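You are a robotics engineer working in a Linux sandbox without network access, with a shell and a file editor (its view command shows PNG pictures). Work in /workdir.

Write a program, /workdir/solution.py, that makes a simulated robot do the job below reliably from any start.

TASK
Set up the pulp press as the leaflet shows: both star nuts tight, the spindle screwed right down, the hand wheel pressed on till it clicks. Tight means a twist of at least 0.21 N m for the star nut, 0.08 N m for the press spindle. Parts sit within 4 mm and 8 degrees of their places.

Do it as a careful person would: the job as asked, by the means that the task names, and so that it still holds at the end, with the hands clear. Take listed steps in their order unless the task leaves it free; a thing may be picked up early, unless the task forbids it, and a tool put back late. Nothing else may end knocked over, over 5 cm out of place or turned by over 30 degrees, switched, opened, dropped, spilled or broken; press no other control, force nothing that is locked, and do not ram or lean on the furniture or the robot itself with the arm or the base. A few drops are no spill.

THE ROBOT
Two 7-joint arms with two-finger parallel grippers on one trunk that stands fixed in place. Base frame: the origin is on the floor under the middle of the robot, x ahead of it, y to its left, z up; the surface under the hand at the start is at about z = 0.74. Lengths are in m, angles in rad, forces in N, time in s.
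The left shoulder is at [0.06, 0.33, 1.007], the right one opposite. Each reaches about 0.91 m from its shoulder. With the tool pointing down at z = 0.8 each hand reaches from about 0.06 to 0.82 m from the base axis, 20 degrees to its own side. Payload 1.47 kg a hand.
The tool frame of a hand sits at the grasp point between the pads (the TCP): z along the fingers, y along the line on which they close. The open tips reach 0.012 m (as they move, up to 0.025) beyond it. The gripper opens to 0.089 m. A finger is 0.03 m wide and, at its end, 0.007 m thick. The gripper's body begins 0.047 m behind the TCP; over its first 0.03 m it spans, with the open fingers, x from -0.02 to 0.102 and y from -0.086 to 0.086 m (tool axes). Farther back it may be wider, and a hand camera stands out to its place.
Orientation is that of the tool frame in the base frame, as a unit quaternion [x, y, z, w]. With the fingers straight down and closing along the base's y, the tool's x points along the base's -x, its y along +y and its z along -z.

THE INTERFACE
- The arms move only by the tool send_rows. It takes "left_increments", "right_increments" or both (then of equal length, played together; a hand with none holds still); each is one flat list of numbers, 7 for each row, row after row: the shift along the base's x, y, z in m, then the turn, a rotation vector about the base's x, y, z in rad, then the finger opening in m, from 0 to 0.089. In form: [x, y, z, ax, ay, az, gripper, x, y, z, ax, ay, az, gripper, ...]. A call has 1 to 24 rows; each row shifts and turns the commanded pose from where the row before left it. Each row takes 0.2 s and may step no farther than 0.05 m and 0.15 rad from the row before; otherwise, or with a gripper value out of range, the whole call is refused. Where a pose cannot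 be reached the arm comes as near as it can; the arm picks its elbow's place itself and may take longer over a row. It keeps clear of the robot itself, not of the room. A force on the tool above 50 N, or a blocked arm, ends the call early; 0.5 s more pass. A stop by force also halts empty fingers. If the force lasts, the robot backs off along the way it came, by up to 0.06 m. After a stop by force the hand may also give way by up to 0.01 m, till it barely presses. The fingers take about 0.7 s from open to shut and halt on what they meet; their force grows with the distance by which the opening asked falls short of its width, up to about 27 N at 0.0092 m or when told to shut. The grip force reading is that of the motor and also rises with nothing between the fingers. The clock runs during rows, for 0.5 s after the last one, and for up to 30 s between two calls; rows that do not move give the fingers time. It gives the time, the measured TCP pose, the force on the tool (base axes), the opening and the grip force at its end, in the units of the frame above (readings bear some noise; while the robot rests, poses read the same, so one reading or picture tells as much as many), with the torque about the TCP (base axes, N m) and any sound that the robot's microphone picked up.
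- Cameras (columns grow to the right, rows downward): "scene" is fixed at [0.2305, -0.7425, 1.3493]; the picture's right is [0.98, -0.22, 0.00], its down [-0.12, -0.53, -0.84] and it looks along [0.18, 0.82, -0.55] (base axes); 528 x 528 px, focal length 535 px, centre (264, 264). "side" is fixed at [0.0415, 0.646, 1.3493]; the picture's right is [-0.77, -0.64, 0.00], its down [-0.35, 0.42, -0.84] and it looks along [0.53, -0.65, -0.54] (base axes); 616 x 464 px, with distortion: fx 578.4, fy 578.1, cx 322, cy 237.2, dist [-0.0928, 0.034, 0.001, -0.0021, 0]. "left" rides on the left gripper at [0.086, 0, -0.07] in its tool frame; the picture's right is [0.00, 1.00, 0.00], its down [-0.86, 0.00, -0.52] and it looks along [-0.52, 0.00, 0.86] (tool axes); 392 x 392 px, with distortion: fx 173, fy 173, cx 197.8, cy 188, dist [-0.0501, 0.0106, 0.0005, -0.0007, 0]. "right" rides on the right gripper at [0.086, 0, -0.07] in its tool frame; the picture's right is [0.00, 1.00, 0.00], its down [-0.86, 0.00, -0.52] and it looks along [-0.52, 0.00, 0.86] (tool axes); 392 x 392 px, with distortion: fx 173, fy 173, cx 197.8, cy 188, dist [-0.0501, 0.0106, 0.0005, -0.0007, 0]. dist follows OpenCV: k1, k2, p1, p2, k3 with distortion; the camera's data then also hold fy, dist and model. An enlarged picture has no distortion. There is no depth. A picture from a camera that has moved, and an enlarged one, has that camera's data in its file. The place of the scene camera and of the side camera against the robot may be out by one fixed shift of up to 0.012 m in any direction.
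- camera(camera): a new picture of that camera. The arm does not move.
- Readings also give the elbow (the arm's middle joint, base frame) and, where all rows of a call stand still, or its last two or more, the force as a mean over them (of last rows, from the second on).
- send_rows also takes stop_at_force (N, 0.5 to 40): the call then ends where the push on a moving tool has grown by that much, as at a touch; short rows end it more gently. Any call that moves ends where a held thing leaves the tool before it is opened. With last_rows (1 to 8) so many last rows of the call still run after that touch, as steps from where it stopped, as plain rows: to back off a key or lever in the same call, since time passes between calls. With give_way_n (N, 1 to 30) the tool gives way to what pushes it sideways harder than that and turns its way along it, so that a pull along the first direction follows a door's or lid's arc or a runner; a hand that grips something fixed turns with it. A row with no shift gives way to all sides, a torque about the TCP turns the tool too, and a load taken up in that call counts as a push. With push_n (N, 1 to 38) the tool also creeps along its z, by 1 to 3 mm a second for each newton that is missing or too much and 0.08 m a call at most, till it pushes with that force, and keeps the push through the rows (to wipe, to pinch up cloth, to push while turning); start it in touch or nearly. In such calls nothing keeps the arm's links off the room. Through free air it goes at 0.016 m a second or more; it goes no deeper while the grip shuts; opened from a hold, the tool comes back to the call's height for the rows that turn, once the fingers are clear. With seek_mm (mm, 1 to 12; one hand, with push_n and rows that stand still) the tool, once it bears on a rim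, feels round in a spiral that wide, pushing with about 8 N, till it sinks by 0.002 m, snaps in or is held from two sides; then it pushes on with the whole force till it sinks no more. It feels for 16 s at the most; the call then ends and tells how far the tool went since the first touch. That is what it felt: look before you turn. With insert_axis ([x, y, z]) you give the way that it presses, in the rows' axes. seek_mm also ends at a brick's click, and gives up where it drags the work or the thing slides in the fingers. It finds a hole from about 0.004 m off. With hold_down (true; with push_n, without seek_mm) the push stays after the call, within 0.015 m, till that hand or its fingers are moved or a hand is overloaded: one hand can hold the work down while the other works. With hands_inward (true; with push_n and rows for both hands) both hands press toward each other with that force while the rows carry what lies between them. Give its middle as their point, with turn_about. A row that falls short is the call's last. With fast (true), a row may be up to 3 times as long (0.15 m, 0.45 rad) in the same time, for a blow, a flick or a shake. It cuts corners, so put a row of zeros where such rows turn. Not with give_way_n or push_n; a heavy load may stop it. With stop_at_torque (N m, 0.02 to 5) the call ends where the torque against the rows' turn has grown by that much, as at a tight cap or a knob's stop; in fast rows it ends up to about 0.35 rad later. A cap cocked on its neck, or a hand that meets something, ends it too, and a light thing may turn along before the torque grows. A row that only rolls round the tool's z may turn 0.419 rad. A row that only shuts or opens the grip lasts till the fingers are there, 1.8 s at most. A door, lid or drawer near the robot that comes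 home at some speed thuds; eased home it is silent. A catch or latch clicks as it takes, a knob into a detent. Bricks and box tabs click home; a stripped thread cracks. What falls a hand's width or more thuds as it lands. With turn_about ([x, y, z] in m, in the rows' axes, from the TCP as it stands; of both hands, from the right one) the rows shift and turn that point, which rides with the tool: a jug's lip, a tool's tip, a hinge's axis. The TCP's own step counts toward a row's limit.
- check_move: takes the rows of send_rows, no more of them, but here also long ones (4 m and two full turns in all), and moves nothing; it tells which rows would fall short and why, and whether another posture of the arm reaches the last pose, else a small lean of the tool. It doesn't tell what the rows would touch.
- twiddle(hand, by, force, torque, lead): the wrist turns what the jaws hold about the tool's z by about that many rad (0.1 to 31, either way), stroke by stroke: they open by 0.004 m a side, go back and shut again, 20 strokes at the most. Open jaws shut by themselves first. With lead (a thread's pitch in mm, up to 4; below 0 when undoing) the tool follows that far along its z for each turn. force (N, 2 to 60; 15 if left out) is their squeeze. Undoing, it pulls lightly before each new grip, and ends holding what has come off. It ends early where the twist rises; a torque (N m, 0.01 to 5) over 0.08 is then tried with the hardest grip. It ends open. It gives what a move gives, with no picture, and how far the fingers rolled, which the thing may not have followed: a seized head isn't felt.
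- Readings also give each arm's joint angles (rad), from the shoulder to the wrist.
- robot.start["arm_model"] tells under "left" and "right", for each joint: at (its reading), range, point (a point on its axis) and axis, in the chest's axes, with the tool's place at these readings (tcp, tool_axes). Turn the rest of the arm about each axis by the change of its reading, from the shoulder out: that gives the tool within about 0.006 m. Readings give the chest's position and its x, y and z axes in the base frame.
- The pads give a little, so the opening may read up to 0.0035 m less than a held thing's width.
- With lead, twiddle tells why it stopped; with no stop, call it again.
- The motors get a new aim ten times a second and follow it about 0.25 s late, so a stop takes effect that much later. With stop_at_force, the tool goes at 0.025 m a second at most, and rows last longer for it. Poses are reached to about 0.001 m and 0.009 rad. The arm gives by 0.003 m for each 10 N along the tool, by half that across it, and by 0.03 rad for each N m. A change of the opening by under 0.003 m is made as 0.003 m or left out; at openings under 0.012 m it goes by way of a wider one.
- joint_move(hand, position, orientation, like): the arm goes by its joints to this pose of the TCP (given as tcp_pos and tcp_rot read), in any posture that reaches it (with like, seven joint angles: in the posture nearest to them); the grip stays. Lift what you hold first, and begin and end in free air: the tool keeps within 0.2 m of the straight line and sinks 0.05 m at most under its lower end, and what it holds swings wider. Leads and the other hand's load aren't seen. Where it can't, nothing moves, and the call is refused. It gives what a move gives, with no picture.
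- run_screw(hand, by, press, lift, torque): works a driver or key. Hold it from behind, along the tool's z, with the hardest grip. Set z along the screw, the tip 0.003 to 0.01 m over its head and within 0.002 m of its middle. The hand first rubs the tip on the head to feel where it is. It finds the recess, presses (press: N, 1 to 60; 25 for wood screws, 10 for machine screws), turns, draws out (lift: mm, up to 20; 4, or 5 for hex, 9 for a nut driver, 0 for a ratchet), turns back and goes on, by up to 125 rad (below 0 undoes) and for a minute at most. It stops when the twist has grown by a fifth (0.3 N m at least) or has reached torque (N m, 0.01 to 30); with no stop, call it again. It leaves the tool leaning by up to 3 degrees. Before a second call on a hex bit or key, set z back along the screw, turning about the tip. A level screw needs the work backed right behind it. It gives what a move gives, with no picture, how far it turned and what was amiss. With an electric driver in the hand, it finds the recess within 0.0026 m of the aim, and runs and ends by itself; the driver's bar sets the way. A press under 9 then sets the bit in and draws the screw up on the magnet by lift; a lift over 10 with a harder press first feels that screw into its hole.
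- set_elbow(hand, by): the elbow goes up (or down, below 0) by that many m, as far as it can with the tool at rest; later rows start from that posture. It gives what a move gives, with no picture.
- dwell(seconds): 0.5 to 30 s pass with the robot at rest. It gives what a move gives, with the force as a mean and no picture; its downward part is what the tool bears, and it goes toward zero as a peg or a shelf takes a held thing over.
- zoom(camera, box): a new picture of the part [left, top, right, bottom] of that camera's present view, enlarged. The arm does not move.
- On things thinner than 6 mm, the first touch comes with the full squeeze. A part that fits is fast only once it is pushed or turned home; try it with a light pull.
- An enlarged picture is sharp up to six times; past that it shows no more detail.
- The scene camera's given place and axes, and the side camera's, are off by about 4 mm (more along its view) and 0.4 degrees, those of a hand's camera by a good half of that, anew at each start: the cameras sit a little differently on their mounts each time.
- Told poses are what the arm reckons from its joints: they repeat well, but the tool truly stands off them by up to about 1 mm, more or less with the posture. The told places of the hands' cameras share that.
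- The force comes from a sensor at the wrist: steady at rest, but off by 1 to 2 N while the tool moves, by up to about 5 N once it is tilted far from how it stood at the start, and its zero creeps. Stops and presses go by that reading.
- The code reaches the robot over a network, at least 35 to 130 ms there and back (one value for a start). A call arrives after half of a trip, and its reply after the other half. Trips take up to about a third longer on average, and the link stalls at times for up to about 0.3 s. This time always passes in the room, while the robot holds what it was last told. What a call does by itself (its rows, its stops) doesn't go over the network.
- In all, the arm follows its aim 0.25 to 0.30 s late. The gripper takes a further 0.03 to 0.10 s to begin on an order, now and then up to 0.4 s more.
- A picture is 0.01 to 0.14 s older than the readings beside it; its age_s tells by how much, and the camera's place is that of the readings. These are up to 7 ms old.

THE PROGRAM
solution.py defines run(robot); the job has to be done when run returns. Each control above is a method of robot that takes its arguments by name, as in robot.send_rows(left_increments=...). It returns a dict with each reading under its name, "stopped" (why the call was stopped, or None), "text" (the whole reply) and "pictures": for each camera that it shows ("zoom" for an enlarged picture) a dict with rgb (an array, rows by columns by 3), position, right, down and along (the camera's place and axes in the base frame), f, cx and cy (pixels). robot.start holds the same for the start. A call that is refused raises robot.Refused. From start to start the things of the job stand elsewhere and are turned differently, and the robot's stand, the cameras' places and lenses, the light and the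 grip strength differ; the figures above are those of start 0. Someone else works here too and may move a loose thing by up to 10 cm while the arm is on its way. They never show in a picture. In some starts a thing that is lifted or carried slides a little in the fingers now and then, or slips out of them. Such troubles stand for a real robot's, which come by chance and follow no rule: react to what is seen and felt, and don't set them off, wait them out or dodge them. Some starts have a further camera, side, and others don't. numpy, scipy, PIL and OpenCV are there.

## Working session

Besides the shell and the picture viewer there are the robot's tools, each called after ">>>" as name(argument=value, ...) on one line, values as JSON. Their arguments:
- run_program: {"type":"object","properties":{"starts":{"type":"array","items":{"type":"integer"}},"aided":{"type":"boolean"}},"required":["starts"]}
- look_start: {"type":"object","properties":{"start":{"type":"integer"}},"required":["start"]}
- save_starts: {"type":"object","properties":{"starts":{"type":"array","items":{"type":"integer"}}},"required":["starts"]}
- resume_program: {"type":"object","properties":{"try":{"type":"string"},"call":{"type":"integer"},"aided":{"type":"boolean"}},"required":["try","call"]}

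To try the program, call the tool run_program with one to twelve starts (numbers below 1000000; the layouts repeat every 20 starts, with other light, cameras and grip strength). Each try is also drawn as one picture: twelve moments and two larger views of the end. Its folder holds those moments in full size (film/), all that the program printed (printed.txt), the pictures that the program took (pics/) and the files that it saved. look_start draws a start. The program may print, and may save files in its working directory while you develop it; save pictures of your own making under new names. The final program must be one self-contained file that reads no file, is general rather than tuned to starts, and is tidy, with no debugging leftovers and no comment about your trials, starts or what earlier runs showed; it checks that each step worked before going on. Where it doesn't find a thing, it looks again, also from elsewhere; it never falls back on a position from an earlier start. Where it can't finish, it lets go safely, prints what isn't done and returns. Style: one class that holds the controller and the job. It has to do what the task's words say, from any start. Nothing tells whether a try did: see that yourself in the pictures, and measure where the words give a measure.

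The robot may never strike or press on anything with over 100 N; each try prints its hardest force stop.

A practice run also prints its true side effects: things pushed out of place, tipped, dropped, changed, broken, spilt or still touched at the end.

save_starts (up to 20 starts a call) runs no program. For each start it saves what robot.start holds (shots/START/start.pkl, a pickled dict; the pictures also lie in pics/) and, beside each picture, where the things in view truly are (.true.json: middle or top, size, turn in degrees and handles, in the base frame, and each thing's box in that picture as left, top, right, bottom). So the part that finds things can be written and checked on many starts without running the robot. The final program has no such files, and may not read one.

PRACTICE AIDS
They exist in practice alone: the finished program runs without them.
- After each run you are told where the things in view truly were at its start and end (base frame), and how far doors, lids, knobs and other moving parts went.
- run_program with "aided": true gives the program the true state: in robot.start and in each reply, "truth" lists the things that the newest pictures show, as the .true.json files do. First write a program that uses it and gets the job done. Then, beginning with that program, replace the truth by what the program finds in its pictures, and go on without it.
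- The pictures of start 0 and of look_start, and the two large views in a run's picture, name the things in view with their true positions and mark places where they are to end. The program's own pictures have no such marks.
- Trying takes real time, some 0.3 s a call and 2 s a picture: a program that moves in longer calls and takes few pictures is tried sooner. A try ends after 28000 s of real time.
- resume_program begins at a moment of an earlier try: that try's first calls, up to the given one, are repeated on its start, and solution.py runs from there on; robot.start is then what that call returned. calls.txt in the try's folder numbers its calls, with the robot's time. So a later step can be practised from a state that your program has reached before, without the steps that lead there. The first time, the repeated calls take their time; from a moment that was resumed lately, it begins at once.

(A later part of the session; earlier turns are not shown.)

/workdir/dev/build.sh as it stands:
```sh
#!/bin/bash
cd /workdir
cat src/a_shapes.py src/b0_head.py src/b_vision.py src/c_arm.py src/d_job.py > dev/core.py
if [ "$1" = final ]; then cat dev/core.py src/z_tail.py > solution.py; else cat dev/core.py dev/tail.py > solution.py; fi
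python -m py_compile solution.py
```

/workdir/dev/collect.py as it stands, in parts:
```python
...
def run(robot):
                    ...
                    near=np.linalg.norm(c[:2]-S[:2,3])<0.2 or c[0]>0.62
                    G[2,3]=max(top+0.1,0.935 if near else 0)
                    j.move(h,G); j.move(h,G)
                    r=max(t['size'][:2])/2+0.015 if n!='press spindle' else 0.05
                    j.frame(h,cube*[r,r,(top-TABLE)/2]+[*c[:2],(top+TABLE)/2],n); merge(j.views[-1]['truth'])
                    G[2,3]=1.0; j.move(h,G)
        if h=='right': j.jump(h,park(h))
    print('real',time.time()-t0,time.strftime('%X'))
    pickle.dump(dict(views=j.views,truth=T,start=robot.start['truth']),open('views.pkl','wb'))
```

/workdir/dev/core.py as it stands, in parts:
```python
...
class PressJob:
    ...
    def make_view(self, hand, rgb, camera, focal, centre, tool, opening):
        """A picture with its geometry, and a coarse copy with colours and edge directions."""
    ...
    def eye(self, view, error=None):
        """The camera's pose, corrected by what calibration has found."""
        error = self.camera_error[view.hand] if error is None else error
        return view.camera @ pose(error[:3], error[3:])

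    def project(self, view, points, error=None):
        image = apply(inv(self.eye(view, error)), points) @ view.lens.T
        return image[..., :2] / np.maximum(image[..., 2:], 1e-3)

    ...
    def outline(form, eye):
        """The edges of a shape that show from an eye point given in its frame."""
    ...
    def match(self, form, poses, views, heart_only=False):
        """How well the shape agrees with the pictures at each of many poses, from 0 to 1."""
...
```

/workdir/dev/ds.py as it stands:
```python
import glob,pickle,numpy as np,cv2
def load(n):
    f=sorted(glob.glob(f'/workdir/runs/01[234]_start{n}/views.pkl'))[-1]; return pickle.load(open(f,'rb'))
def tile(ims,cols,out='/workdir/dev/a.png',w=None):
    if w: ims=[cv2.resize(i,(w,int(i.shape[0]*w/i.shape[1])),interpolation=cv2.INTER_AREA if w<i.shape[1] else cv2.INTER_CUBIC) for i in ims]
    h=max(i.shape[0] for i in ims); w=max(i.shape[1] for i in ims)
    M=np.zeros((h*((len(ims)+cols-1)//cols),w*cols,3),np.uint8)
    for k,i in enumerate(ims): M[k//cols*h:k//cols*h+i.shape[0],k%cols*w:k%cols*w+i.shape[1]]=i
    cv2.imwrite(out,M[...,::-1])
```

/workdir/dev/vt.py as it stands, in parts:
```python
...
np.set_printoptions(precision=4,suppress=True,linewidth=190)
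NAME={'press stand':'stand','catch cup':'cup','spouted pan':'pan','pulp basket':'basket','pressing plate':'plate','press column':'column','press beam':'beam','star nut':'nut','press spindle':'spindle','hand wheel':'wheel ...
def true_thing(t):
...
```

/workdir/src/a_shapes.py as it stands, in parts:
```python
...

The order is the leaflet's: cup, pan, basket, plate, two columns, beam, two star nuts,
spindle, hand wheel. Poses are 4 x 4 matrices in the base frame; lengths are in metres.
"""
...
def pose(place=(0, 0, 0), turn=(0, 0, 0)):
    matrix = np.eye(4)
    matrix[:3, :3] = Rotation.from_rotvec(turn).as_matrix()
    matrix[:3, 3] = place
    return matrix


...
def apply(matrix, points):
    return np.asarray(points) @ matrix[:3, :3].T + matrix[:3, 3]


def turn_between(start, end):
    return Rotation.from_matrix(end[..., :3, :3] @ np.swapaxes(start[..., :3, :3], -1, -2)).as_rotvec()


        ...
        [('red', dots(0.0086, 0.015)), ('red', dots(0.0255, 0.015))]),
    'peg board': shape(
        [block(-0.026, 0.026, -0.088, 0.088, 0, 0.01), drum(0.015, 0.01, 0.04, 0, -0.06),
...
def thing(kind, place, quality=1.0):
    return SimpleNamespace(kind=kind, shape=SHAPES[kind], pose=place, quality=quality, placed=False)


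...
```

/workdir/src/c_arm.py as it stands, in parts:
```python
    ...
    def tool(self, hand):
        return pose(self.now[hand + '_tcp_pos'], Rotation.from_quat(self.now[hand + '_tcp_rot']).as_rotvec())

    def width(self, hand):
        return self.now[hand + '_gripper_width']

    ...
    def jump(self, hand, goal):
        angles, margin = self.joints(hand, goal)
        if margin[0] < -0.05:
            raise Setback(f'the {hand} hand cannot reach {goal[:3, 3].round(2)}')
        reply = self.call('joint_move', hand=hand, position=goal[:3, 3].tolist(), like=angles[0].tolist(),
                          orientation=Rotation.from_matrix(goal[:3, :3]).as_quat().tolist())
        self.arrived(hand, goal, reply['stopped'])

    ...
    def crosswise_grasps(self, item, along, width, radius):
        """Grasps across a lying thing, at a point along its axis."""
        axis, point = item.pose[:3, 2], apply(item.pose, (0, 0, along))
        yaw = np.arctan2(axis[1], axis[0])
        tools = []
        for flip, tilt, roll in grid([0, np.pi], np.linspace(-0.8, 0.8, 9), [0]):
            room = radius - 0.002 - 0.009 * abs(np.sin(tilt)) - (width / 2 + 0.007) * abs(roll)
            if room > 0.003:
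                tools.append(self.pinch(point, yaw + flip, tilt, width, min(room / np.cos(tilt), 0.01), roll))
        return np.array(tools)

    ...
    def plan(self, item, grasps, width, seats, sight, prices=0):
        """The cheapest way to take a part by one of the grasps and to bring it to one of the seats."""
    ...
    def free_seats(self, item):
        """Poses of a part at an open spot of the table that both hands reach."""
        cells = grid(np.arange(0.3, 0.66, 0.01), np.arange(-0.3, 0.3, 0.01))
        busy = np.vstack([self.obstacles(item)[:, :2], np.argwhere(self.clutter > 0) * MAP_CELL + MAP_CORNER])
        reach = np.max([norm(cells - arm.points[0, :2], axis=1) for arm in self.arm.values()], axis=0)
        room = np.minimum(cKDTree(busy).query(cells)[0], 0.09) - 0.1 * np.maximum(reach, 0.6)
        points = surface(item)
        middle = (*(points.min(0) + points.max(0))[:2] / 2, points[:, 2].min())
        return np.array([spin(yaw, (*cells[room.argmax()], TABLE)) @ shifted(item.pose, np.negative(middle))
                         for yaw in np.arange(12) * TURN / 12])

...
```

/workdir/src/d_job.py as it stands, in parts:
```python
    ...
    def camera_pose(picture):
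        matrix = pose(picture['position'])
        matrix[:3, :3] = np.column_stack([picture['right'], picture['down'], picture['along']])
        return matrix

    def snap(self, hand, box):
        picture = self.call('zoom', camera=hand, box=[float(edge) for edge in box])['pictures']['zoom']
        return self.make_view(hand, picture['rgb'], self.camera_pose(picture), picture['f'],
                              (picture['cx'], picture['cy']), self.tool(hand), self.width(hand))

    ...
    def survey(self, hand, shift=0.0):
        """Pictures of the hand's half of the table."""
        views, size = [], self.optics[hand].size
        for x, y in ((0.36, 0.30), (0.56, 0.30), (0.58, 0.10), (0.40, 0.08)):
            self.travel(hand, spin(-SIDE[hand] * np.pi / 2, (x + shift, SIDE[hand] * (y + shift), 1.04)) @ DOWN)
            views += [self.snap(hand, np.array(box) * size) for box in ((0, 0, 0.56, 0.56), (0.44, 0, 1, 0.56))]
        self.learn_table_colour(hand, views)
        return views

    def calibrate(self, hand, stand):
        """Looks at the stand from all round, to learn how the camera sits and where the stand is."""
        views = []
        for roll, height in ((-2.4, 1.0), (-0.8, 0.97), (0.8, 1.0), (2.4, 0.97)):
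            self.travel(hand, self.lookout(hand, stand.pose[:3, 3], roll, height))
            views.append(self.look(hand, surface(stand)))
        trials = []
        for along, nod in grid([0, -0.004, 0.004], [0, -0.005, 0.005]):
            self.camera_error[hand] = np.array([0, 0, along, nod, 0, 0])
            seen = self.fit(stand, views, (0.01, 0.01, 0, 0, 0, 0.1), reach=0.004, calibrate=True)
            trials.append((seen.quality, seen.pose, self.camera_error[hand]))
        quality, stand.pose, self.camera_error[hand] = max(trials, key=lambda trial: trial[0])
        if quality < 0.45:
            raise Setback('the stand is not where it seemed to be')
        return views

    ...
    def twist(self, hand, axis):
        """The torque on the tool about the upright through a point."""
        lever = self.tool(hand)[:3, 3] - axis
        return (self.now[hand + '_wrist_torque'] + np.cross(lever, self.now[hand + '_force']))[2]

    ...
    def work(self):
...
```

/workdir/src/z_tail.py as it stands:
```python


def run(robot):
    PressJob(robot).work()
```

```bash
cd /workdir; python - <<'E'
p='/workdir/src/c_arm.py'; s=open(p).read()
s=s.replace("np.linspace(-0.8, 0.8, 9), [0]):","np.linspace(-0.8, 0.8, 9), [0, -0.2, 0.2]):")
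s=s.replace("- 0.1 * np.maximum(reach, 0.6)\n","- 0.1 * np.maximum(reach, 0.6)\n        room -= 0.01 * norm(cells - item.pose[:2, 3], axis=1)\n")
open(p,'w').write(s)
E
cat > dev/tail.py <<'E'


import time, pickle, os
np.set_printoptions(precision=4, suppress=True, linewidth=200)
NAME={'press stand':'stand','catch cup':'cup','spouted pan':'pan','pulp basket':'basket','pressing plate':'plate','press column':'column','press beam':'beam','star nut':'nut','press spindle':'spindle','hand wheel':'wheel','peg board':'peg board'}
class Dev(PressJob):
    n=0; truth=[]; ncall=0
    def log(s,*a):
        open('log.txt','a').write(f"[{s.ncall} {s.now['time_s']:.0f}] "+' '.join(map(str,a))+'\n')
    def call(s,control,**k):
        s.ncall+=1
        r=super().call(control,**k)
        if r.get('truth'): s.truth=r['truth']
        x=[l for l in r['text'].split('\n') if re.match('heard|stopped|note|warn',l) or 'reach' in l or 'short' in l or 'felt' in l]
        if x or r['stopped']: s.log('   ',control,{a:b for a,b in k.items() if 'incr' not in a and a not in('like','orientation','position')},str(x)[:300])
        return r
    def snap(s,hand,box):
        p=s.call('zoom',camera=hand,box=[float(e) for e in box])['pictures']['zoom']
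        a=(hand,p['rgb'],s.camera_pose(p),p['f'],(p['cx'],p['cy']),s.tool(hand),s.width(hand))
        v=s.make_view(*a); v.rgb=p['rgb']; v.id=s.ncall
        with open('views.pkl','ab') as f: pickle.dump(dict(id=s.ncall,args=(a[0],cv2.imencode('.png',a[1])[1],*a[2:]),err=s.camera_error[hand],table=dict(s.table_colour),things=[(t.kind,t.pose,t.placed) for t in s.things],truth=s.truth),f)
        return v
    def off(s,it):
        c=apply(it.pose,{'stand':(0,-.029,.084),'rods':(0,-.029,.084),'pan':(0,-.015,.012),'spindle':(0,0,-.013),'cup':(0,0,.02),'basket':(0,0,.03),'plate':(0,0,.015),'column':(0,0,.043),'beam':(0,0,.0095),'nut':(0,0,.009),'wheel':(0,0,.008)}.get(it.kind,(0,0,.02)))
        T=[t for t in s.truth if NAME.get(t['name'])==it.kind.replace('rods','stand')]
        if not T: return ''
        t=min(T,key=lambda t:norm(c-t['centre'])); return f"off {((c-t['centre'])*1000).round(1)} tilt {t['tilt']}"
    tag=''
    def fit(s,item,views,slack,*a,**k):
        r=super().fit(item,views,slack,*a,**k)
        if s.tag: s.fits.append((item,r,views))
        return r
    def traced(s,tag,f,*a):
        s.tag=tag; s.fits=[]
        try: return f(*a)
        finally:
            s.tag=''
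            if s.fits:
                g,r,vs=max(s.fits,key=lambda x:x[1].quality); g0=s.fits[0][0] if tag in('load','seat','check') else g
                s.log(tag,r.kind,'q %.2f'%r.quality,r.pose[:3,3],'d',((r.pose-g0.pose)[:3,3]*1000).round(1),'rot',np.degrees(turn_between(g0.pose,r.pose)).round(1),s.off(r))
                for v in vs[:2]:
                    im=cv2.resize(v.rgb,None,fx=1.25,fy=1.25,interpolation=cv2.INTER_CUBIC)
                    for u in s.project(v,apply(r.pose,s.outline(r.shape,apply(inv(r.pose),s.eye(v)[:3,3]))[:,0])):
                        if abs(u).max()<1e4: cv2.circle(im,(int(u[0]*20-8),int(u[1]*20-8)),18,(255,0,255),-1,cv2.LINE_AA,4)
                    cv2.putText(im,f'{v.id} {tag} {r.kind} {r.quality:.2f}',(4,18),0,.6,(255,255,0),2)
                    cv2.imwrite(f'f{v.id:04d}_{tag}_{r.kind}.jpg',im[...,::-1])
    def see_load(s,*a): return s.traced('load',super().see_load,*a)
    def see_seat(s,*a): return s.traced('seat',super().see_seat,*a)
    def check_seat(s,*a): return s.traced('check',super().check_seat,*a)
    def recheck(s,*a): return s.traced('look',super().recheck,*a)
    def take_stock(s,*a):
        super().take_stock(*a); s.log('cal',{h:(e*1000).round(1) for h,e in s.camera_error.items()})
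        s.log('stock',[(t.kind,round(float(t.quality),2),t.pose[:3,3].round(3).tolist()) for t in s.things]); s.keep()
    def keep(s):
        pickle.dump({k:v for k,v in s.__dict__.items() if k in('opening','camera_error','table_colour','clutter','parked')}|dict(things=[(t.kind,t.pose,t.placed) for t in s.things],ncall=s.ncall),open(f'state{s.ncall}.pkl','wb'))
    def pick(s,item,plan):
        d=lambda T:int(np.degrees(np.arccos(np.clip(-T[2,2],-1,1)))+.5)
        s.log('PICK',item.kind,plan.hand,'w',plan.width,'tilt',d(item.pose@inv(plan.held)),d(plan.seat@inv(plan.held)),'cost %.1f'%plan.cost,item.pose[:3,3],'->',plan.seat[:3,3])
        try: super().pick(item,plan)
        finally: s.log('  width',s.width(plan.hand))
    def lower(s,plan,seat,entry,seek=False):
        r=super().lower(plan,seat,entry,seek); s.log('lower',r,'seek'*seek,'miss',((s.tool(plan.hand)@plan.held-seat)[:3,3]*1000).round(1),'F',s.now[plan.hand+'_force']); return r
    def stroke(s,hand,arc,*a):
        r=super().stroke(hand,arc,*a); s.log('stroke',hand,len(arc),'%.2f'%r[0],r[1],'z',s.tool(hand)[2,3],'F',s.now[hand+'_force'],'T',s.now[hand+'_wrist_torque'],'w',s.width(hand)); return r
    def twist(s,*a):
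        r=super().twist(*a); s.tw.append(round(float(r),2)); return r
    def tighten(s,*a):
        s.tw=[]; r=super().tighten(*a); s.log('tighten',r,s.tw,s.width(a[0])); return r
    def recover(s):
        import sys; s.log('SETBACK',sys.exc_info()[1]); super().recover()
    def place(s,step):
        s.log('STEP',step.kind); s.keep(); return super().place(step)
    def prepare(s):
        f='/workdir/dev/resume.pkl'
        if s.now['time_s']>0:
            d=pickle.load(open(f,'rb')); s.things=[]
            for k,p,pl in d.pop('things'): t=thing(k,p); t.placed=pl; s.things.append(t)
            s.__dict__.update(d); return True
        return super().prepare()

def run(robot):
    j=Dev(robot); t=time.time()
    try: j.work()
    finally: j.log('END real %.0f'%(time.time()-t))
E
dev/build.sh; cd dev; python p1.py 8
```

```text
8 spi SHUNT(w28 r16 9.7 [ 0.38  -0.083]) r46/48 6.0 [l0 310] t30
```

>>> run_program(starts=[3,4,9,0], aided=true)

```text
start 3: the program ran to its end; ended at 448 s after 366 calls; force stops 0; side effects: none; picture: runs/015_start3/film.png
truly, at the start (base frame, m): press stand middle [0.534, 0.04, 0.824], turned 21.0 degrees; catch cup middle [0.313, 0.241, 0.76], turned -88.0 degrees; spouted pan middle [0.589, 0.258, 0.752], turned 117.0 degrees; pulp basket middle [0.42, 0.252, 0.77], turned -128.0 degrees; pressing plate middle [0.302, 0.154, 0.755], turned -86.0 degrees; press column middle [0.542, -0.119, 0.793], turned -78.0 degrees; press column middle [0.484, -0.131, 0.793], turned -78.0 degrees; press beam middle [0.285, -0.001, 0.749], turned -97.0 degrees; star nut middle [0.349, 0.079, 0.749], turned -56.0 degrees; star nut middle [0.354, -0.104, 0.749], turned 113.0 degrees; press spindle middle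 [0.425, -0.144, 0.783], turned 102.0 degrees; hand wheel middle [0.432, -0.242, 0.748], turned 62.0 degrees; peg board middle [0.484, -0.131, 0.76], turned -78.0 degrees; ginger shot bottle middle [0.46, -0.345, 0.78], turned -85.0 degrees; kale shot bottle middle [0.38, -0.345, 0.78], turned -95.0 degrees; beet shot bottle middle [0.54, -0.345, 0.78], turned -75.0 degrees
truly, at the end (base frame, m): press stand middle [0.534, 0.04, 0.824], turned 21.0 degrees; catch cup middle [0.555, -0.013, 0.765], turned 170.0 degrees; spouted pan middle [0.529, 0.054, 0.802], turned 20.0 degrees; pulp basket middle [0.443, 0.274, 0.78], turned 146.0 degrees; pressing plate middle [0.302, 0.154, 0.755], turned -86.0 degrees; press column middle [0.542, -0.119, 0.793], turned -78.0 degrees; press column middle [0.484, -0.131, 0.793], turned -78.0 degrees; press beam middle [0.285, -0.001, 0.749], turned -97.0 degrees; star nut middle [0.349, 0.079, 0.749], turned -56.0 degrees; star nut middle [0.354, -0.104, 0.749], turned 113.0 degrees; press spindle middle [0.425, -0.144, 0.783], turned 102.0 degrees; hand wheel middle [0.432, -0.242, 0.748], turned 62.0 degrees; carrot shot bottle middle [0.38, -0.42, 0.78], turned -100.0 degrees; kale shot bottle middle [0.38, -0.345, 0.78], turned -95.0 degrees; pear shot bottle middle [0.46, -0.42, 0.78], turned -90.0 degrees; ginger shot bottle middle [0.46, -0.345, 0.78], turned -85.0 degrees
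basket: the left hand did not get there (stopped in row 6 (left hand): the held thing left the tool; the commanded pose is now the measured one)
basket: the basket is not where it seemed to be
basket: the basket is not to be seen
basket: the basket is not to be seen
basket: the basket is not to be seen
basket: the basket is not to be seen
basket: the basket is not to be seen
Not done: basket, plate, column, column, beam, nut, nut, spindle, wheel

start 4: the program ran to its end; ended at 635 s after 444 calls; force stops 0; side effects: none; picture: runs/015_start4/film.png
truly, at the start (base frame, m): press stand middle [0.497, 0.005, 0.824], turned 178.0 degrees; catch cup middle [0.282, 0.26, 0.76], turned -84.0 degrees; spouted pan middle [0.577, 0.202, 0.752], turned 170.0 degrees; pulp basket middle [0.434, 0.187, 0.77], turned -59.0 degrees; pressing plate middle [0.319, 0.159, 0.755], turned -84.0 degrees; press column middle [0.592, -0.194, 0.793], turned -99.0 degrees; press column middle [0.532, -0.184, 0.793], turned -99.0 degrees; press beam middle [0.301, -0.035, 0.749], turned -82.0 degrees; star nut middle [0.402, -0.165, 0.749], turned -133.0 degrees; star nut middle [0.334, -0.179, 0.749], turned 67.0 degrees; press spindle middle [0.473, -0.175, 0.783], turned 81.0 degrees; hand wheel middle [0.323, -0.262, 0.748], turned 45.0 degrees; peg board middle [0.532, -0.184, 0.76], turned -99.0 degrees; ginger shot bottle middle [0.46, -0.345, 0.78], turned -85.0 degrees; kale shot bottle middle [0.38, -0.345, 0.78], turned -95.0 degrees; beet shot bottle middle [0.54, -0.345, 0.78], turned -75.0 degrees
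truly, at the end (base frame, m): press stand middle [0.497, 0.005, 0.824], turned 178.0 degrees; catch cup middle [0.499, 0.065, 0.765], turned 19.0 degrees; spouted pan middle [0.497, -0.01, 0.802], turned 179.0 degrees; pulp basket middle [0.497, -0.025, 0.824], turned -148.0 degrees; pressing plate middle [0.498, -0.026, 0.849], turned 21.0 degrees; press column middle [0.569, -0.026, 0.833], turned -70.0 degrees; press column middle [0.423, -0.021, 0.833], turned 79.0 degrees; press beam middle [0.331, -0.039, 0.749], turned -96.0 degrees; star nut middle [0.402, -0.165, 0.749], turned -133.0 degrees; star nut middle [0.334, -0.179, 0.749], turned 67.0 degrees; press spindle middle [0.473, -0.175, 0.783], turned 81.0 degrees; hand wheel middle [0.323, -0.262, 0.748], turned 45.0 degrees; carrot shot bottle middle [0.38, -0.42, 0.78], turned -100.0 degrees; kale shot bottle middle [0.38, -0.345, 0.78], turned -95.0 degrees; pear shot bottle middle [0.46, -0.42, 0.78], turned -90.0 degrees; ginger shot bottle middle [0.46, -0.345, 0.78], turned -85.0 degrees
beam: the rods is not where it was
beam: the rods is not where it was
beam: the left hand did not get there (stopped in row 6 (left hand): the held thing left the tool; the commanded pose is now the measured one)
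beam: the right hand did not get there (stopped in row 5 (right hand): the held thing left the tool; the commanded pose is now the measured one)
beam: the right hand did not get there (stopped in row 5 (right hand): the held thing left the tool; the commanded pose is now the measured one)
beam: the rods is not where it was
beam: the rods is not where it was
Not done: beam, nut, nut, spindle, wheel

start 9: the program ran to its end; ended at 718 s after 474 calls; force stops 0; side effects: none; picture: runs/015_start9/film.png
truly, at the start (base frame, m): press stand middle [0.54, 0.017, 0.824], turned -87.0 degrees; catch cup middle [0.369, 0.266, 0.76], turned 6.0 degrees; spouted pan middle [0.626, 0.211, 0.752], turned -176.0 degrees; pulp basket middle [0.453, 0.195, 0.77], turned -95.0 degrees; pressing plate middle [0.352, 0.169, 0.755], turned -97.0 degrees; press column middle [0.669, -0.196, 0.793], turned -112.0 degrees; press column middle [0.613, -0.174, 0.793], turned -112.0 degrees; press beam middle [0.33, -0.078, 0.749], turned -92.0 degrees; star nut middle [0.401, -0.04, 0.749], turned 120.0 degrees; star nut middle [0.346, -0.212, 0.749], turned -93.0 degrees; press spindle middle [0.558, -0.151, 0.783], turned 68.0 degrees; hand wheel middle [0.461, -0.221, 0.748], turned 16.0 degrees; kale shot bottle middle [0.43, -0.345, 0.78], turned -95.0 degrees; ginger shot bottle middle [0.51, -0.345, 0.78], turned -85.0 degrees; carrot shot bottle middle [0.43, -0.42, 0.78], turned -100.0 degrees; pear shot bottle middle [0.51, -0.42, 0.78], turned -90.0 degrees
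truly, at the end (base frame, m): press stand middle [0.54, 0.017, 0.824], turned -87.0 degrees; catch cup middle [0.484, 0.014, 0.765], turned 8.0 degrees; spouted pan middle [0.555, 0.018, 0.802], turned -85.0 degrees; pulp basket middle [0.57, 0.019, 0.824], turned 42.0 degrees; pressing plate middle [0.571, 0.019, 0.849], turned 71.0 degrees; press column middle [0.565, 0.092, 0.833], turned -27.0 degrees; press column middle [0.573, -0.054, 0.833], turned -4.0 degrees; press beam middle [0.309, -0.016, 0.749], turned -92.0 degrees; star nut middle [0.401, -0.04, 0.749], turned 120.0 degrees; star nut middle [0.346, -0.212, 0.749], turned -93.0 degrees; press spindle middle [0.558, -0.151, 0.783], turned 68.0 degrees; hand wheel middle [0.461, -0.221, 0.748], turned 16.0 degrees; carrot shot bottle middle [0.43, -0.42, 0.78], turned -100.0 degrees; kale shot bottle middle [0.43, -0.345, 0.78], turned -95.0 degrees; pear shot bottle middle [0.51, -0.42, 0.78], turned -90.0 degrees; ginger shot bottle middle [0.51, -0.345, 0.78], turned -85.0 degrees
beam: the rods is not where it was
beam: the rods is not where it was
beam: the left hand did not get there (stopped in row 11 (left hand): the force on the tool changed by as much as was asked; the commanded pose now lies on the row's line, as far along as the tool got)
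beam: the rods is not where it was
beam: the rods is not where it was
beam: the rods is not where it was
beam: the rods is not where it was
Not done: beam, nut, nut, spindle, wheel

start 0: the program ran to its end; ended at 781 s after 510 calls; force stops 0; side effects: none; picture: runs/015_start0/film.png
truly, at the start (base frame, m): press stand middle [0.484, 0.02, 0.824], turned -90.0 degrees; catch cup middle [0.387, 0.249, 0.76], turned -96.0 degrees; spouted pan middle [0.645, 0.209, 0.752], turned -96.0 degrees; pulp basket middle [0.501, 0.242, 0.77], turned -85.0 degrees; pressing plate middle [0.361, 0.164, 0.755], turned -86.0 degrees; press column middle [0.61, -0.128, 0.793], turned -90.0 degrees; press column middle [0.55, -0.128, 0.793], turned -90.0 degrees; press beam middle [0.347, -0.065, 0.749], turned 92.0 degrees; star nut middle [0.425, -0.11, 0.749], turned 92.0 degrees; star nut middle [0.353, -0.228, 0.749], turned -113.0 degrees; press spindle middle [0.486, -0.166, 0.755], turned -119.0 degrees; hand wheel middle [0.475, -0.265, 0.748], turned 28.0 degrees; kale shot bottle middle [0.43, -0.345, 0.78], turned -95.0 degrees; peg board middle [0.55, -0.128, 0.76], turned -90.0 degrees; ginger shot bottle middle [0.51, -0.345, 0.78], turned -85.0 degrees; beet shot bottle middle [0.59, -0.345, 0.78], turned -75.0 degrees
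truly, at the end (base frame, m): press stand middle [0.484, 0.02, 0.824], turned -90.0 degrees; catch cup middle [0.427, 0.019, 0.765], turned -126.0 degrees; spouted pan middle [0.499, 0.02, 0.802], turned -89.0 degrees; pulp basket middle [0.514, 0.02, 0.824], turned -98.0 degrees; pressing plate middle [0.514, 0.019, 0.849], turned -144.0 degrees; press column middle [0.514, -0.053, 0.833], turned 30.0 degrees; press column middle [0.513, 0.093, 0.833], turned -134.0 degrees; press beam middle [0.35, -0.066, 0.749], turned 94.0 degrees; star nut middle [0.425, -0.11, 0.749], turned 92.0 degrees; star nut middle [0.353, -0.228, 0.749], turned -113.0 degrees; press spindle middle [0.486, -0.166, 0.755], turned -119.0 degrees; hand wheel middle [0.475, -0.265, 0.748], turned 28.0 degrees; carrot shot bottle middle [0.43, -0.42, 0.78], turned -100.0 degrees; kale shot bottle middle [0.43, -0.345, 0.78], turned -95.0 degrees; pear shot bottle middle [0.51, -0.42, 0.78], turned -90.0 degrees; ginger shot bottle middle [0.51, -0.345, 0.78], turned -85.0 degrees
basket: the left hand does not hold the part
beam: the rods is not where it was
beam: the rods is not where it was
beam: the rods is not where it was
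beam: the rods is not where it was
beam: the rods is not where it was
beam: the rods is not where it was
beam: the rods is not where it was
Not done: beam, nut, nut, spindle, wheel
```

```bash
cd /workdir/runs; cut -c1-250 015_start4/log.txt | grep -v "force on the tool changed"; echo; grep -A8 "STEP basket" 015_start0/log.txt | cut -c1-250;  grep -A12 "STEP basket" 015_start3/log.txt | cut -c1-250; cat > ../dev/m.py <<'E'
import sys,glob,cv2; sys.path.insert(0,'/workdir/dev')
from ds import tile
fs=[f for a in sys.argv[3:] for f in sorted(glob.glob(a))]
tile([cv2.imread(f)[...,::-1] for f in fs],int(sys.argv[1]),w=int(sys.argv[2]))
E
python ../dev/m.py 5 380 '015_start4/f*seat*' '015_start4/f*load*'
```

```text
[78 93] cal {'left': array([-1.5,  0.1, -2.3, -2.2, -4.2, -1.8]), 'right': array([-1.3, -1.5,  1.7, -3.3, -1.4,  0.2])}
[78 93] stock [('stand', 0.63, [0.495, -0.022, 0.74]), ('basket', 0.72, [0.434, 0.186, 0.74]), ('wheel', 0.83, [0.323, -0.26, 0.74]), ('pan', 0.8, [0.575, 0.187, 0.74]), ('plate', 0.74, [0.319, 0.158, 0.74]), ('peg board', 0.66, [0.532, -0.183, 0.74]
[78 93] STEP cup
[78 93] PICK cup left w 0.0473 tilt 9 9 cost 0.8 [0.2814 0.2581 0.74  ] -> [0.4984 0.0632 0.745 ]
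[84 131] look cup q 0.76 [0.2824 0.2596 0.74  ] d [-0.   0.5  0. ] rot [0. 0. 0.] off [ 0.4 -0.4  0. ] tilt 0
[89 139]   width 0.0473
[95 149] load cup q 0.82 [0.4985 0.0626 0.8153] d [ 0.2 -0.8  0.5] rot [ 0. -0.  0.] off [ 0.5 -0.3  0.3] tilt 0
[96 149] seat stand q 0.74 [ 0.4957 -0.0207  0.74  ] d [0.4 1.8 0. ] rot [ 0.   0.  -0.1] off [-0.2  3.3  0. ] tilt 0
[99 155] lower True  miss [-0.2  0.2  0.8] F [-0.5, 0.0, 0.5]
[103 158] check cup q 0.79 [0.4992 0.0654 0.7454] d [0.3 0.4 0.4] rot [ 0.4 -0.1 -0. ] off [0.1 0.2 0.4] tilt 0
[103 158] STEP pan
[103 158] PICK pan left w 0.0047 tilt 0 0 cost 0.4 [0.5748 0.1867 0.74  ] -> [ 0.4953 -0.0225  0.79  ]
[108 165] look pan q 0.89 [0.5746 0.1873 0.74  ] d [ 0.3 -0.4  0. ] rot [0. 0. 0.] off [ 0.5 -0.   0. ] tilt 0
[113 172]   width 0.0053
[118 178] load pan q 0.71 [ 0.4935 -0.0234  0.8355] d [-1.3 -0.5 -4.4] rot [0.3 0.8 0.2] off [-0.8  0.5 -1.4] tilt 0
[119 178] seat stand q 0.76 [ 0.4958 -0.024   0.74  ] d [ 0.5 -1.5  0. ] rot [0.  0.  0.1] off [-0.2 -0.   0. ] tilt 0
[122 182] lower True  miss [ 0.3  0.4 -1.3] F [-1.7, 1.6, 3.6]
[126 186] check pan q 0.87 [ 0.4968 -0.0252  0.7902] d [ 1.  -1.2  0.2] rot [0.1 0.1 2.2] off [-0.2 -0.2  0.2] tilt 0
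[126 186] STEP basket
[126 186] PICK basket left w 0.0797 tilt 0 0 cost 0.1 [0.4343 0.1858 0.74  ] -> [ 0.4968 -0.0252  0.794 ]
[131 193] look basket q 0.93 [0.4343 0.1864 0.74  ] d [0. 0. 0.] rot [0. 0. 0.] off [ 0.3 -0.6  0. ] tilt 0
[136 201]   width 0.0792
[141 208] load basket q 0.93 [ 0.4973 -0.0252  0.854 ] d [0.5 0.  0.3] rot [0.  0.2 0. ] off [ 0.2 -0.3 -0. ] tilt 0
[142 208] seat pan q 0.85 [ 0.497  -0.0253  0.79  ] d [ 0.2 -0.1  0. ] rot [0. 0. 0.] off [-0.1 -0.3  0. ] tilt 0
[145 213] lower True  miss [0.2 0.2 0.7] F [-0.4, 0.2, -1.9]
[149 216] check basket q 0.98 [ 0.498  -0.0254  0.7942] d [ 1.  -0.1  0.2] rot [ 0.  -0.1 -0. ] off [ 0.9 -0.4  0.2] tilt 0
[149 216] STEP plate
[149 216] PICK plate left w 0.022 tilt 0 0 cost 0.7 [0.3191 0.1575 0.74  ] -> [ 0.498  -0.0254  0.834 ]
[154 223] look plate q 0.93 [0.3192 0.159  0.74  ] d [0. 0. 0.] rot [0. 0. 0.] off [ 0.2 -0.   0. ] tilt 0
[159 230]   width 0.0221
[164 239] load plate q 0.77 [ 0.4975 -0.0257  0.8941] d [ 0.1 -0.4 -0. ] rot [ 0.2 -0.1 -0. ] off [ 0.5 -0.8  0.1] tilt 0
[165 239] seat basket q 0.97 [ 0.4976 -0.0255  0.794 ] d [-0.4 -0.1  0. ] rot [ 0.  0. -0.] off [ 0.6 -0.5  0. ] tilt 0
[168 244] lower True  miss [ 0.2 -0.1  0.7] F [-0.8, -0.1, 0.4]
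[172 247] check plate q 0.80 [ 0.4975 -0.0264  0.8343] d [-0.2 -0.9  0.3] rot [-0.1  0.1 -0. ] off [-0.5 -0.4  0.3] tilt 0
[172 247] STEP column
[172 247] PICK column right w 0.0188 tilt 0 0 cost 0.2 [ 0.5323 -0.1824  0.75  ] -> [ 0.4223 -0.0198  0.79  ]
[178 257] look column q 0.82 [ 0.5324 -0.1829  0.75  ] d [0.6 0.  0. ] rot [ 0.  0. -0.] off [0.4 1.1 0. ] tilt 0
[183 264]   width 0.0199
[189 275] load column q 0.88 [ 0.4223 -0.02    0.9352] d [-0.1 -0.1 -1. ] rot [-0.2  0.2 -0. ] off [ 0.3  1.1 -0.9] tilt 1
[190 275] seat rods q 1.00 [ 0.4955 -0.0226  0.74  ] d [ 0.2 -0.1  0. ] rot [0. 0. 0.] off [-0.5  1.4  0. ] tilt 0
[194 287] lower True  miss [-0.1  0.8 -0.4] F [0.1, -0.3, 0.0]
[198 290] check column q 0.91 [ 0.4223 -0.0196  0.7901] d [-0.2  0.3  0.1] rot [-0.1 -0.3 -0. ] off [-0.9  1.4  0.1] tilt 0
[198 290] STEP column
[198 290] PICK column right w 0.0188 tilt 0 0 cost 0.2 [ 0.5918 -0.1922  0.75  ] -> [ 0.5682 -0.0251  0.79  ]
[203 298] look column q 0.88 [ 0.5917 -0.1927  0.75  ] d [-1.1  0.1  0. ] rot [ 0.  0. -0.] off [-0.3  1.3  0. ] tilt 0
[208 305]   width 0.0197
[213 311] load column q 0.89 [ 0.5673 -0.0246  0.9364] d [-0.1  0.1  0.4] rot [-0.3 -0.2  0. ] off [-0.7  1.8 -0.6] tilt 1
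[214 311] seat rods q 0.97 [ 0.4948 -0.0223  0.74  ] d [-0.5  0.2  0. ] rot [0. 0. 0.] off [-1.2  1.7  0. ] tilt 0
[218 323] lower True  miss [ 0.4  0.2 -0.7] F [-0.2, -0.1, -0.1]
[222 326] check column q 0.95 [ 0.5683 -0.0246  0.7901] d [0.5 0.2 0.1] rot [ 0.1  0.2 -0. ] off [-0.6  1.3  0.1] tilt 0
[222 326] STEP beam
[222 326] PICK beam left w 0.0279 tilt 0 0 cost 0.2 [ 0.3002 -0.0333  0.74  ] -> [ 0.4953 -0.0225  0.876 ]
[228 334] look beam q 0.81 [ 0.3009 -0.0349  0.74  ] d [-0.3  1.9  0. ] rot [0.  0.  1.1] off [-0.1  0.1  0.5] tilt 0
[233 342]   width 0.0281
[238 349] load beam q 0.87 [ 0.4958 -0.0221  0.9382] d [0.1 0.  0.2] rot [0.  0.3 0.2] off [ 0.9 -0.   0.7] tilt 0
[239 349] seat rods q 0.00 [ 0.4953 -0.0225  0.74  ] d [0. 0. 0.] rot [0. 0. 0.] off [-0.7  1.5  0. ] tilt 0
[239 349] SETBACK the rods is not where it was
[246 361] lower True  miss [ 0.4 -0.1  0.9] F [-0.3, 0.3, -1.7]
[259 378] look beam q 0.91 [ 0.3007 -0.0335  0.74  ] d [-0.2 -1.1  0. ] rot [0.  0.  0.8] off [-0.3  1.5  0.5] tilt 0
[259 378] PICK beam right w 0.0279 tilt 0 0 cost 0.1 [ 0.3007 -0.0335  0.74  ] -> [ 0.4953 -0.0225  0.876 ]
[264 387] look beam q 0.89 [ 0.3007 -0.0335  0.74  ] d [ 0.6 -1.   0. ] rot [0.  0.  0.8] off [-0.3  1.5  0.5] tilt 0
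[269 394]   width 0.0281
[274 402] load beam q 0.99 [ 0.4948 -0.0215  0.9381] d [ 0.4  0.5 -0.1] rot [-0.1  0.4  0.3] off [-0.1  1.5  0.6] tilt 0
[275 402] seat rods q 0.00 [ 0.4953 -0.0225  0.74  ] d [0. 0. 0.] rot [0. 0. 0.] off [-0.7  1.5  0. ] tilt 0
[275 402] SETBACK the rods is not where it was
[282 415] lower True  miss [ 0.4  0.7 -0.1] F [-0.1, -1.1, -0.5]
[294 429] look beam q 0.85 [ 0.3002 -0.0324  0.74  ] d [-0.4 -0.6  0. ] rot [0. 0. 1.] off [-0.8  1.6  0.5] tilt 0
[294 429] PICK beam left w 0.0279 tilt 0 0 cost 0.3 [ 0.3002 -0.0324  0.74  ] -> [ 0.4953 -0.0225  0.876 ]
[300 437] look beam q 0.81 [ 0.3012 -0.034   0.74  ] d [0. 0. 0.] rot [0. 0. 0.] off [ 0.2 -0.   0.5] tilt 0
[305 444]   width 0.0281
[307 448]     send_rows {} ['heard: thud', 'stopped in row 6 (left hand): the held thing left the tool; the commanded pose is now the measured one']
[307 448] SETBACK the left hand did not get there (stopped in row 6 (left hand): the held thing left the tool; the commanded pose is now the measured one)
[319 463] look beam q 0.06 [ 0.3034 -0.0352  0.74  ] d [ 2.2 -1.1  0. ] rot [ 0.   0.  -2.6] off [-26.6   1.8   0.5] tilt 0
[328 475] look beam q 0.86 [ 0.3295 -0.0358  0.74  ] d [0.8 0.7 0. ] rot [ 0.   0.  -0.3] off [-0.5  1.2  0.5] tilt 0
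[337 487] look beam q 0.81 [ 0.3296 -0.0359  0.74  ] d [-0.8  0.4  0. ] rot [ 0.   0.  -0.3] off [-0.4  1.1  0.5] tilt 0
[337 487] PICK beam right w 0.0279 tilt 0 0 cost 0.2 [ 0.3296 -0.0359  0.74  ] -> [ 0.4953 -0.0225  0.876 ]
[342 492] look beam q 0.86 [ 0.3295 -0.0361  0.74  ] d [0. 0. 0.] rot [0. 0. 0.] off [-0.5  0.9  0.5] tilt 0
[347 499]     send_rows {} ['stopped in row 5 (right hand): the held thing left the tool; the commanded pose is now the measured one']
[347 499]   width 0.0
[347 499] SETBACK the right hand did not get there (stopped in row 5 (right hand): the held thing left the tool; the commanded pose is now the measured one)
[358 513] look beam q 0.86 [ 0.3302 -0.0368  0.74  ] d [0. 0. 0.] rot [0. 0. 0.] off [-0.8  1.2  0.5] tilt 0
[358 513] PICK beam right w 0.0279 tilt 9 9 cost 0.4 [ 0.3302 -0.0368  0.74  ] -> [ 0.4953 -0.0225  0.876 ]
[363 521] look beam q 0.89 [ 0.3303 -0.0369  0.74  ] d [0. 0. 0.] rot [0. 0. 0.] off [-0.7  1.1  0.5] tilt 0
[368 528]     send_rows {} ['stopped in row 5 (right hand): the held thing left the tool; the commanded pose is now the measured one']
[368 528]   width 0.0
[368 528] SETBACK the right hand did not get there (stopped in row 5 (right hand): the held thing left the tool; the commanded pose is now the measured one)
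[379 541] look beam q 0.86 [ 0.3297 -0.0373  0.74  ] d [0. 0. 0.] rot [0. 0. 0.] off [-0.3  1.7  0.5] tilt 0
[379 541] PICK beam left w 0.0279 tilt 17 17 cost 0.8 [ 0.3297 -0.0373  0.74  ] -> [ 0.4953 -0.0225  0.876 ]
[385 550] look beam q 0.84 [ 0.3305 -0.0392  0.74  ] d [0. 0. 0.] rot [0. 0. 0.] off [ 0.5 -0.2  0.5] tilt 0
[390 557]   width 0.0281
[395 563] load beam q 0.86 [ 0.4958 -0.0229  0.939 ] d [-0.1 -0.5  1. ] rot [0.2 0.1 0.1] off [0.8 0.  0.5] tilt 0
[396 563] seat rods q 0.00 [ 0.4953 -0.0225  0.74  ] d [0. 0. 0.] rot [0. 0. 0.] off [-0.7  1.5  0. ] tilt 0
[396 563] SETBACK the rods is not where it was
[403 575] lower False  miss [ 0.1 -0.1  4.5] F [-0.3, 0.3, -2.2]
[416 592] look beam q 0.83 [ 0.3306 -0.0377  0.74  ] d [0.4 0.6 0. ] rot [0.  0.  0.9] off [-0.4  1.3  0.5] tilt 0
[416 592] PICK beam left w 0.0279 tilt 17 17 cost 0.8 [ 0.3306 -0.0377  0.74  ] -> [ 0.4953 -0.0225  0.876 ]
[422 601] look beam q 0.83 [ 0.3314 -0.0395  0.74  ] d [0. 0. 0.] rot [0. 0. 0.] off [ 0.4 -0.5  0.5] tilt 0
[427 608]   width 0.0281
[432 616] load beam q 0.86 [ 0.4956 -0.0226  0.9383] d [ 0.4 -0.2  0.4] rot [ 0.1 -0.   0. ] off [-0.4  0.3  0.8] tilt 0
[433 616] seat rods q 0.00 [ 0.4953 -0.0225  0.74  ] d [0. 0. 0.] rot [0. 0. 0.] off [-0.7  1.5  0. ] tilt 0
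[433 616] SETBACK the rods is not where it was
[440 629] lower True  miss [-0.3 -0.   3. ] F [-0.2, 0.6, -2.3]
[444 635] END real 691

[125 193] STEP basket
[125 193] PICK basket left w 0.0797 tilt 0 0 cost 0.1 [0.5006 0.2416 0.74  ] -> [0.5135 0.0193 0.794 ]
[130 201] look basket q 0.77 [0.5008 0.2418 0.74  ] d [-0.8 -0.8  0. ] rot [ 0.  0. -0.] off [-0.2 -0.2  0. ] tilt 0
[134 207]   width 0.0
[134 207] SETBACK the left hand does not hold the part
[145 222] look basket q 0.04 [0.5012 0.242  0.74  ] d [0.3 0.2 0. ] rot [0. 0. 0.] off [-53.8 -24.    0. ] tilt 0
[154 234] look basket q 0.86 [0.5545 0.2661 0.74  ] d [-0.8 -0.2  0. ] rot [0. 0. 0.] off [-0.5  0.1  0. ] tilt 0
[163 247] look basket q 0.82 [0.5545 0.2658 0.74  ] d [0. 0. 0.] rot [0. 0. 0.] off [-0.5 -0.2  0. ] tilt 0
[163 247] PICK basket left w 0.0797 tilt 0 0 cost 0.1 [0.5545 0.2658 0.74  ] -> [0.5135 0.0193 0.794 ]
[125 194] STEP basket
[125 194] PICK basket left w 0.0797 tilt 0 0 cost 0.1 [0.4186 0.2524 0.74  ] -> [0.5231 0.0686 0.794 ]
[130 201] look basket q 0.90 [0.4193 0.2536 0.74  ] d [-0.3  0.2  0. ] rot [ 0.  0. -0.] off [-0.7  1.6  0. ] tilt 0
[135 210]   width 0.0801
[136 212]     send_rows {} ['heard: thud', 'stopped in row 6 (left hand): the held thing left the tool; the commanded pose is now the measured one']
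[136 212] SETBACK the left hand did not get there (stopped in row 6 (left hand): the held thing left the tool; the commanded pose is now the measured one)
[147 225] look basket q 0.11 [0.4193 0.2534 0.74  ] d [-0.  -0.2  0. ] rot [ 0.  0. -0.] off [-23.7 -20.6 -10. ] tilt 90
[156 237] look basket q 0.14 [0.42   0.2523 0.74  ] d [ 0.7 -1.3  0. ] rot [0. 0. 0.] off [-23.  -21.7 -10. ] tilt 90
[156 237] SETBACK the basket is not where it seemed to be
[197 274] SETBACK the basket is not to be seen
[239 317] SETBACK the basket is not to be seen
[281 360] SETBACK the basket is not to be seen
[323 403] SETBACK the basket is not to be seen
```

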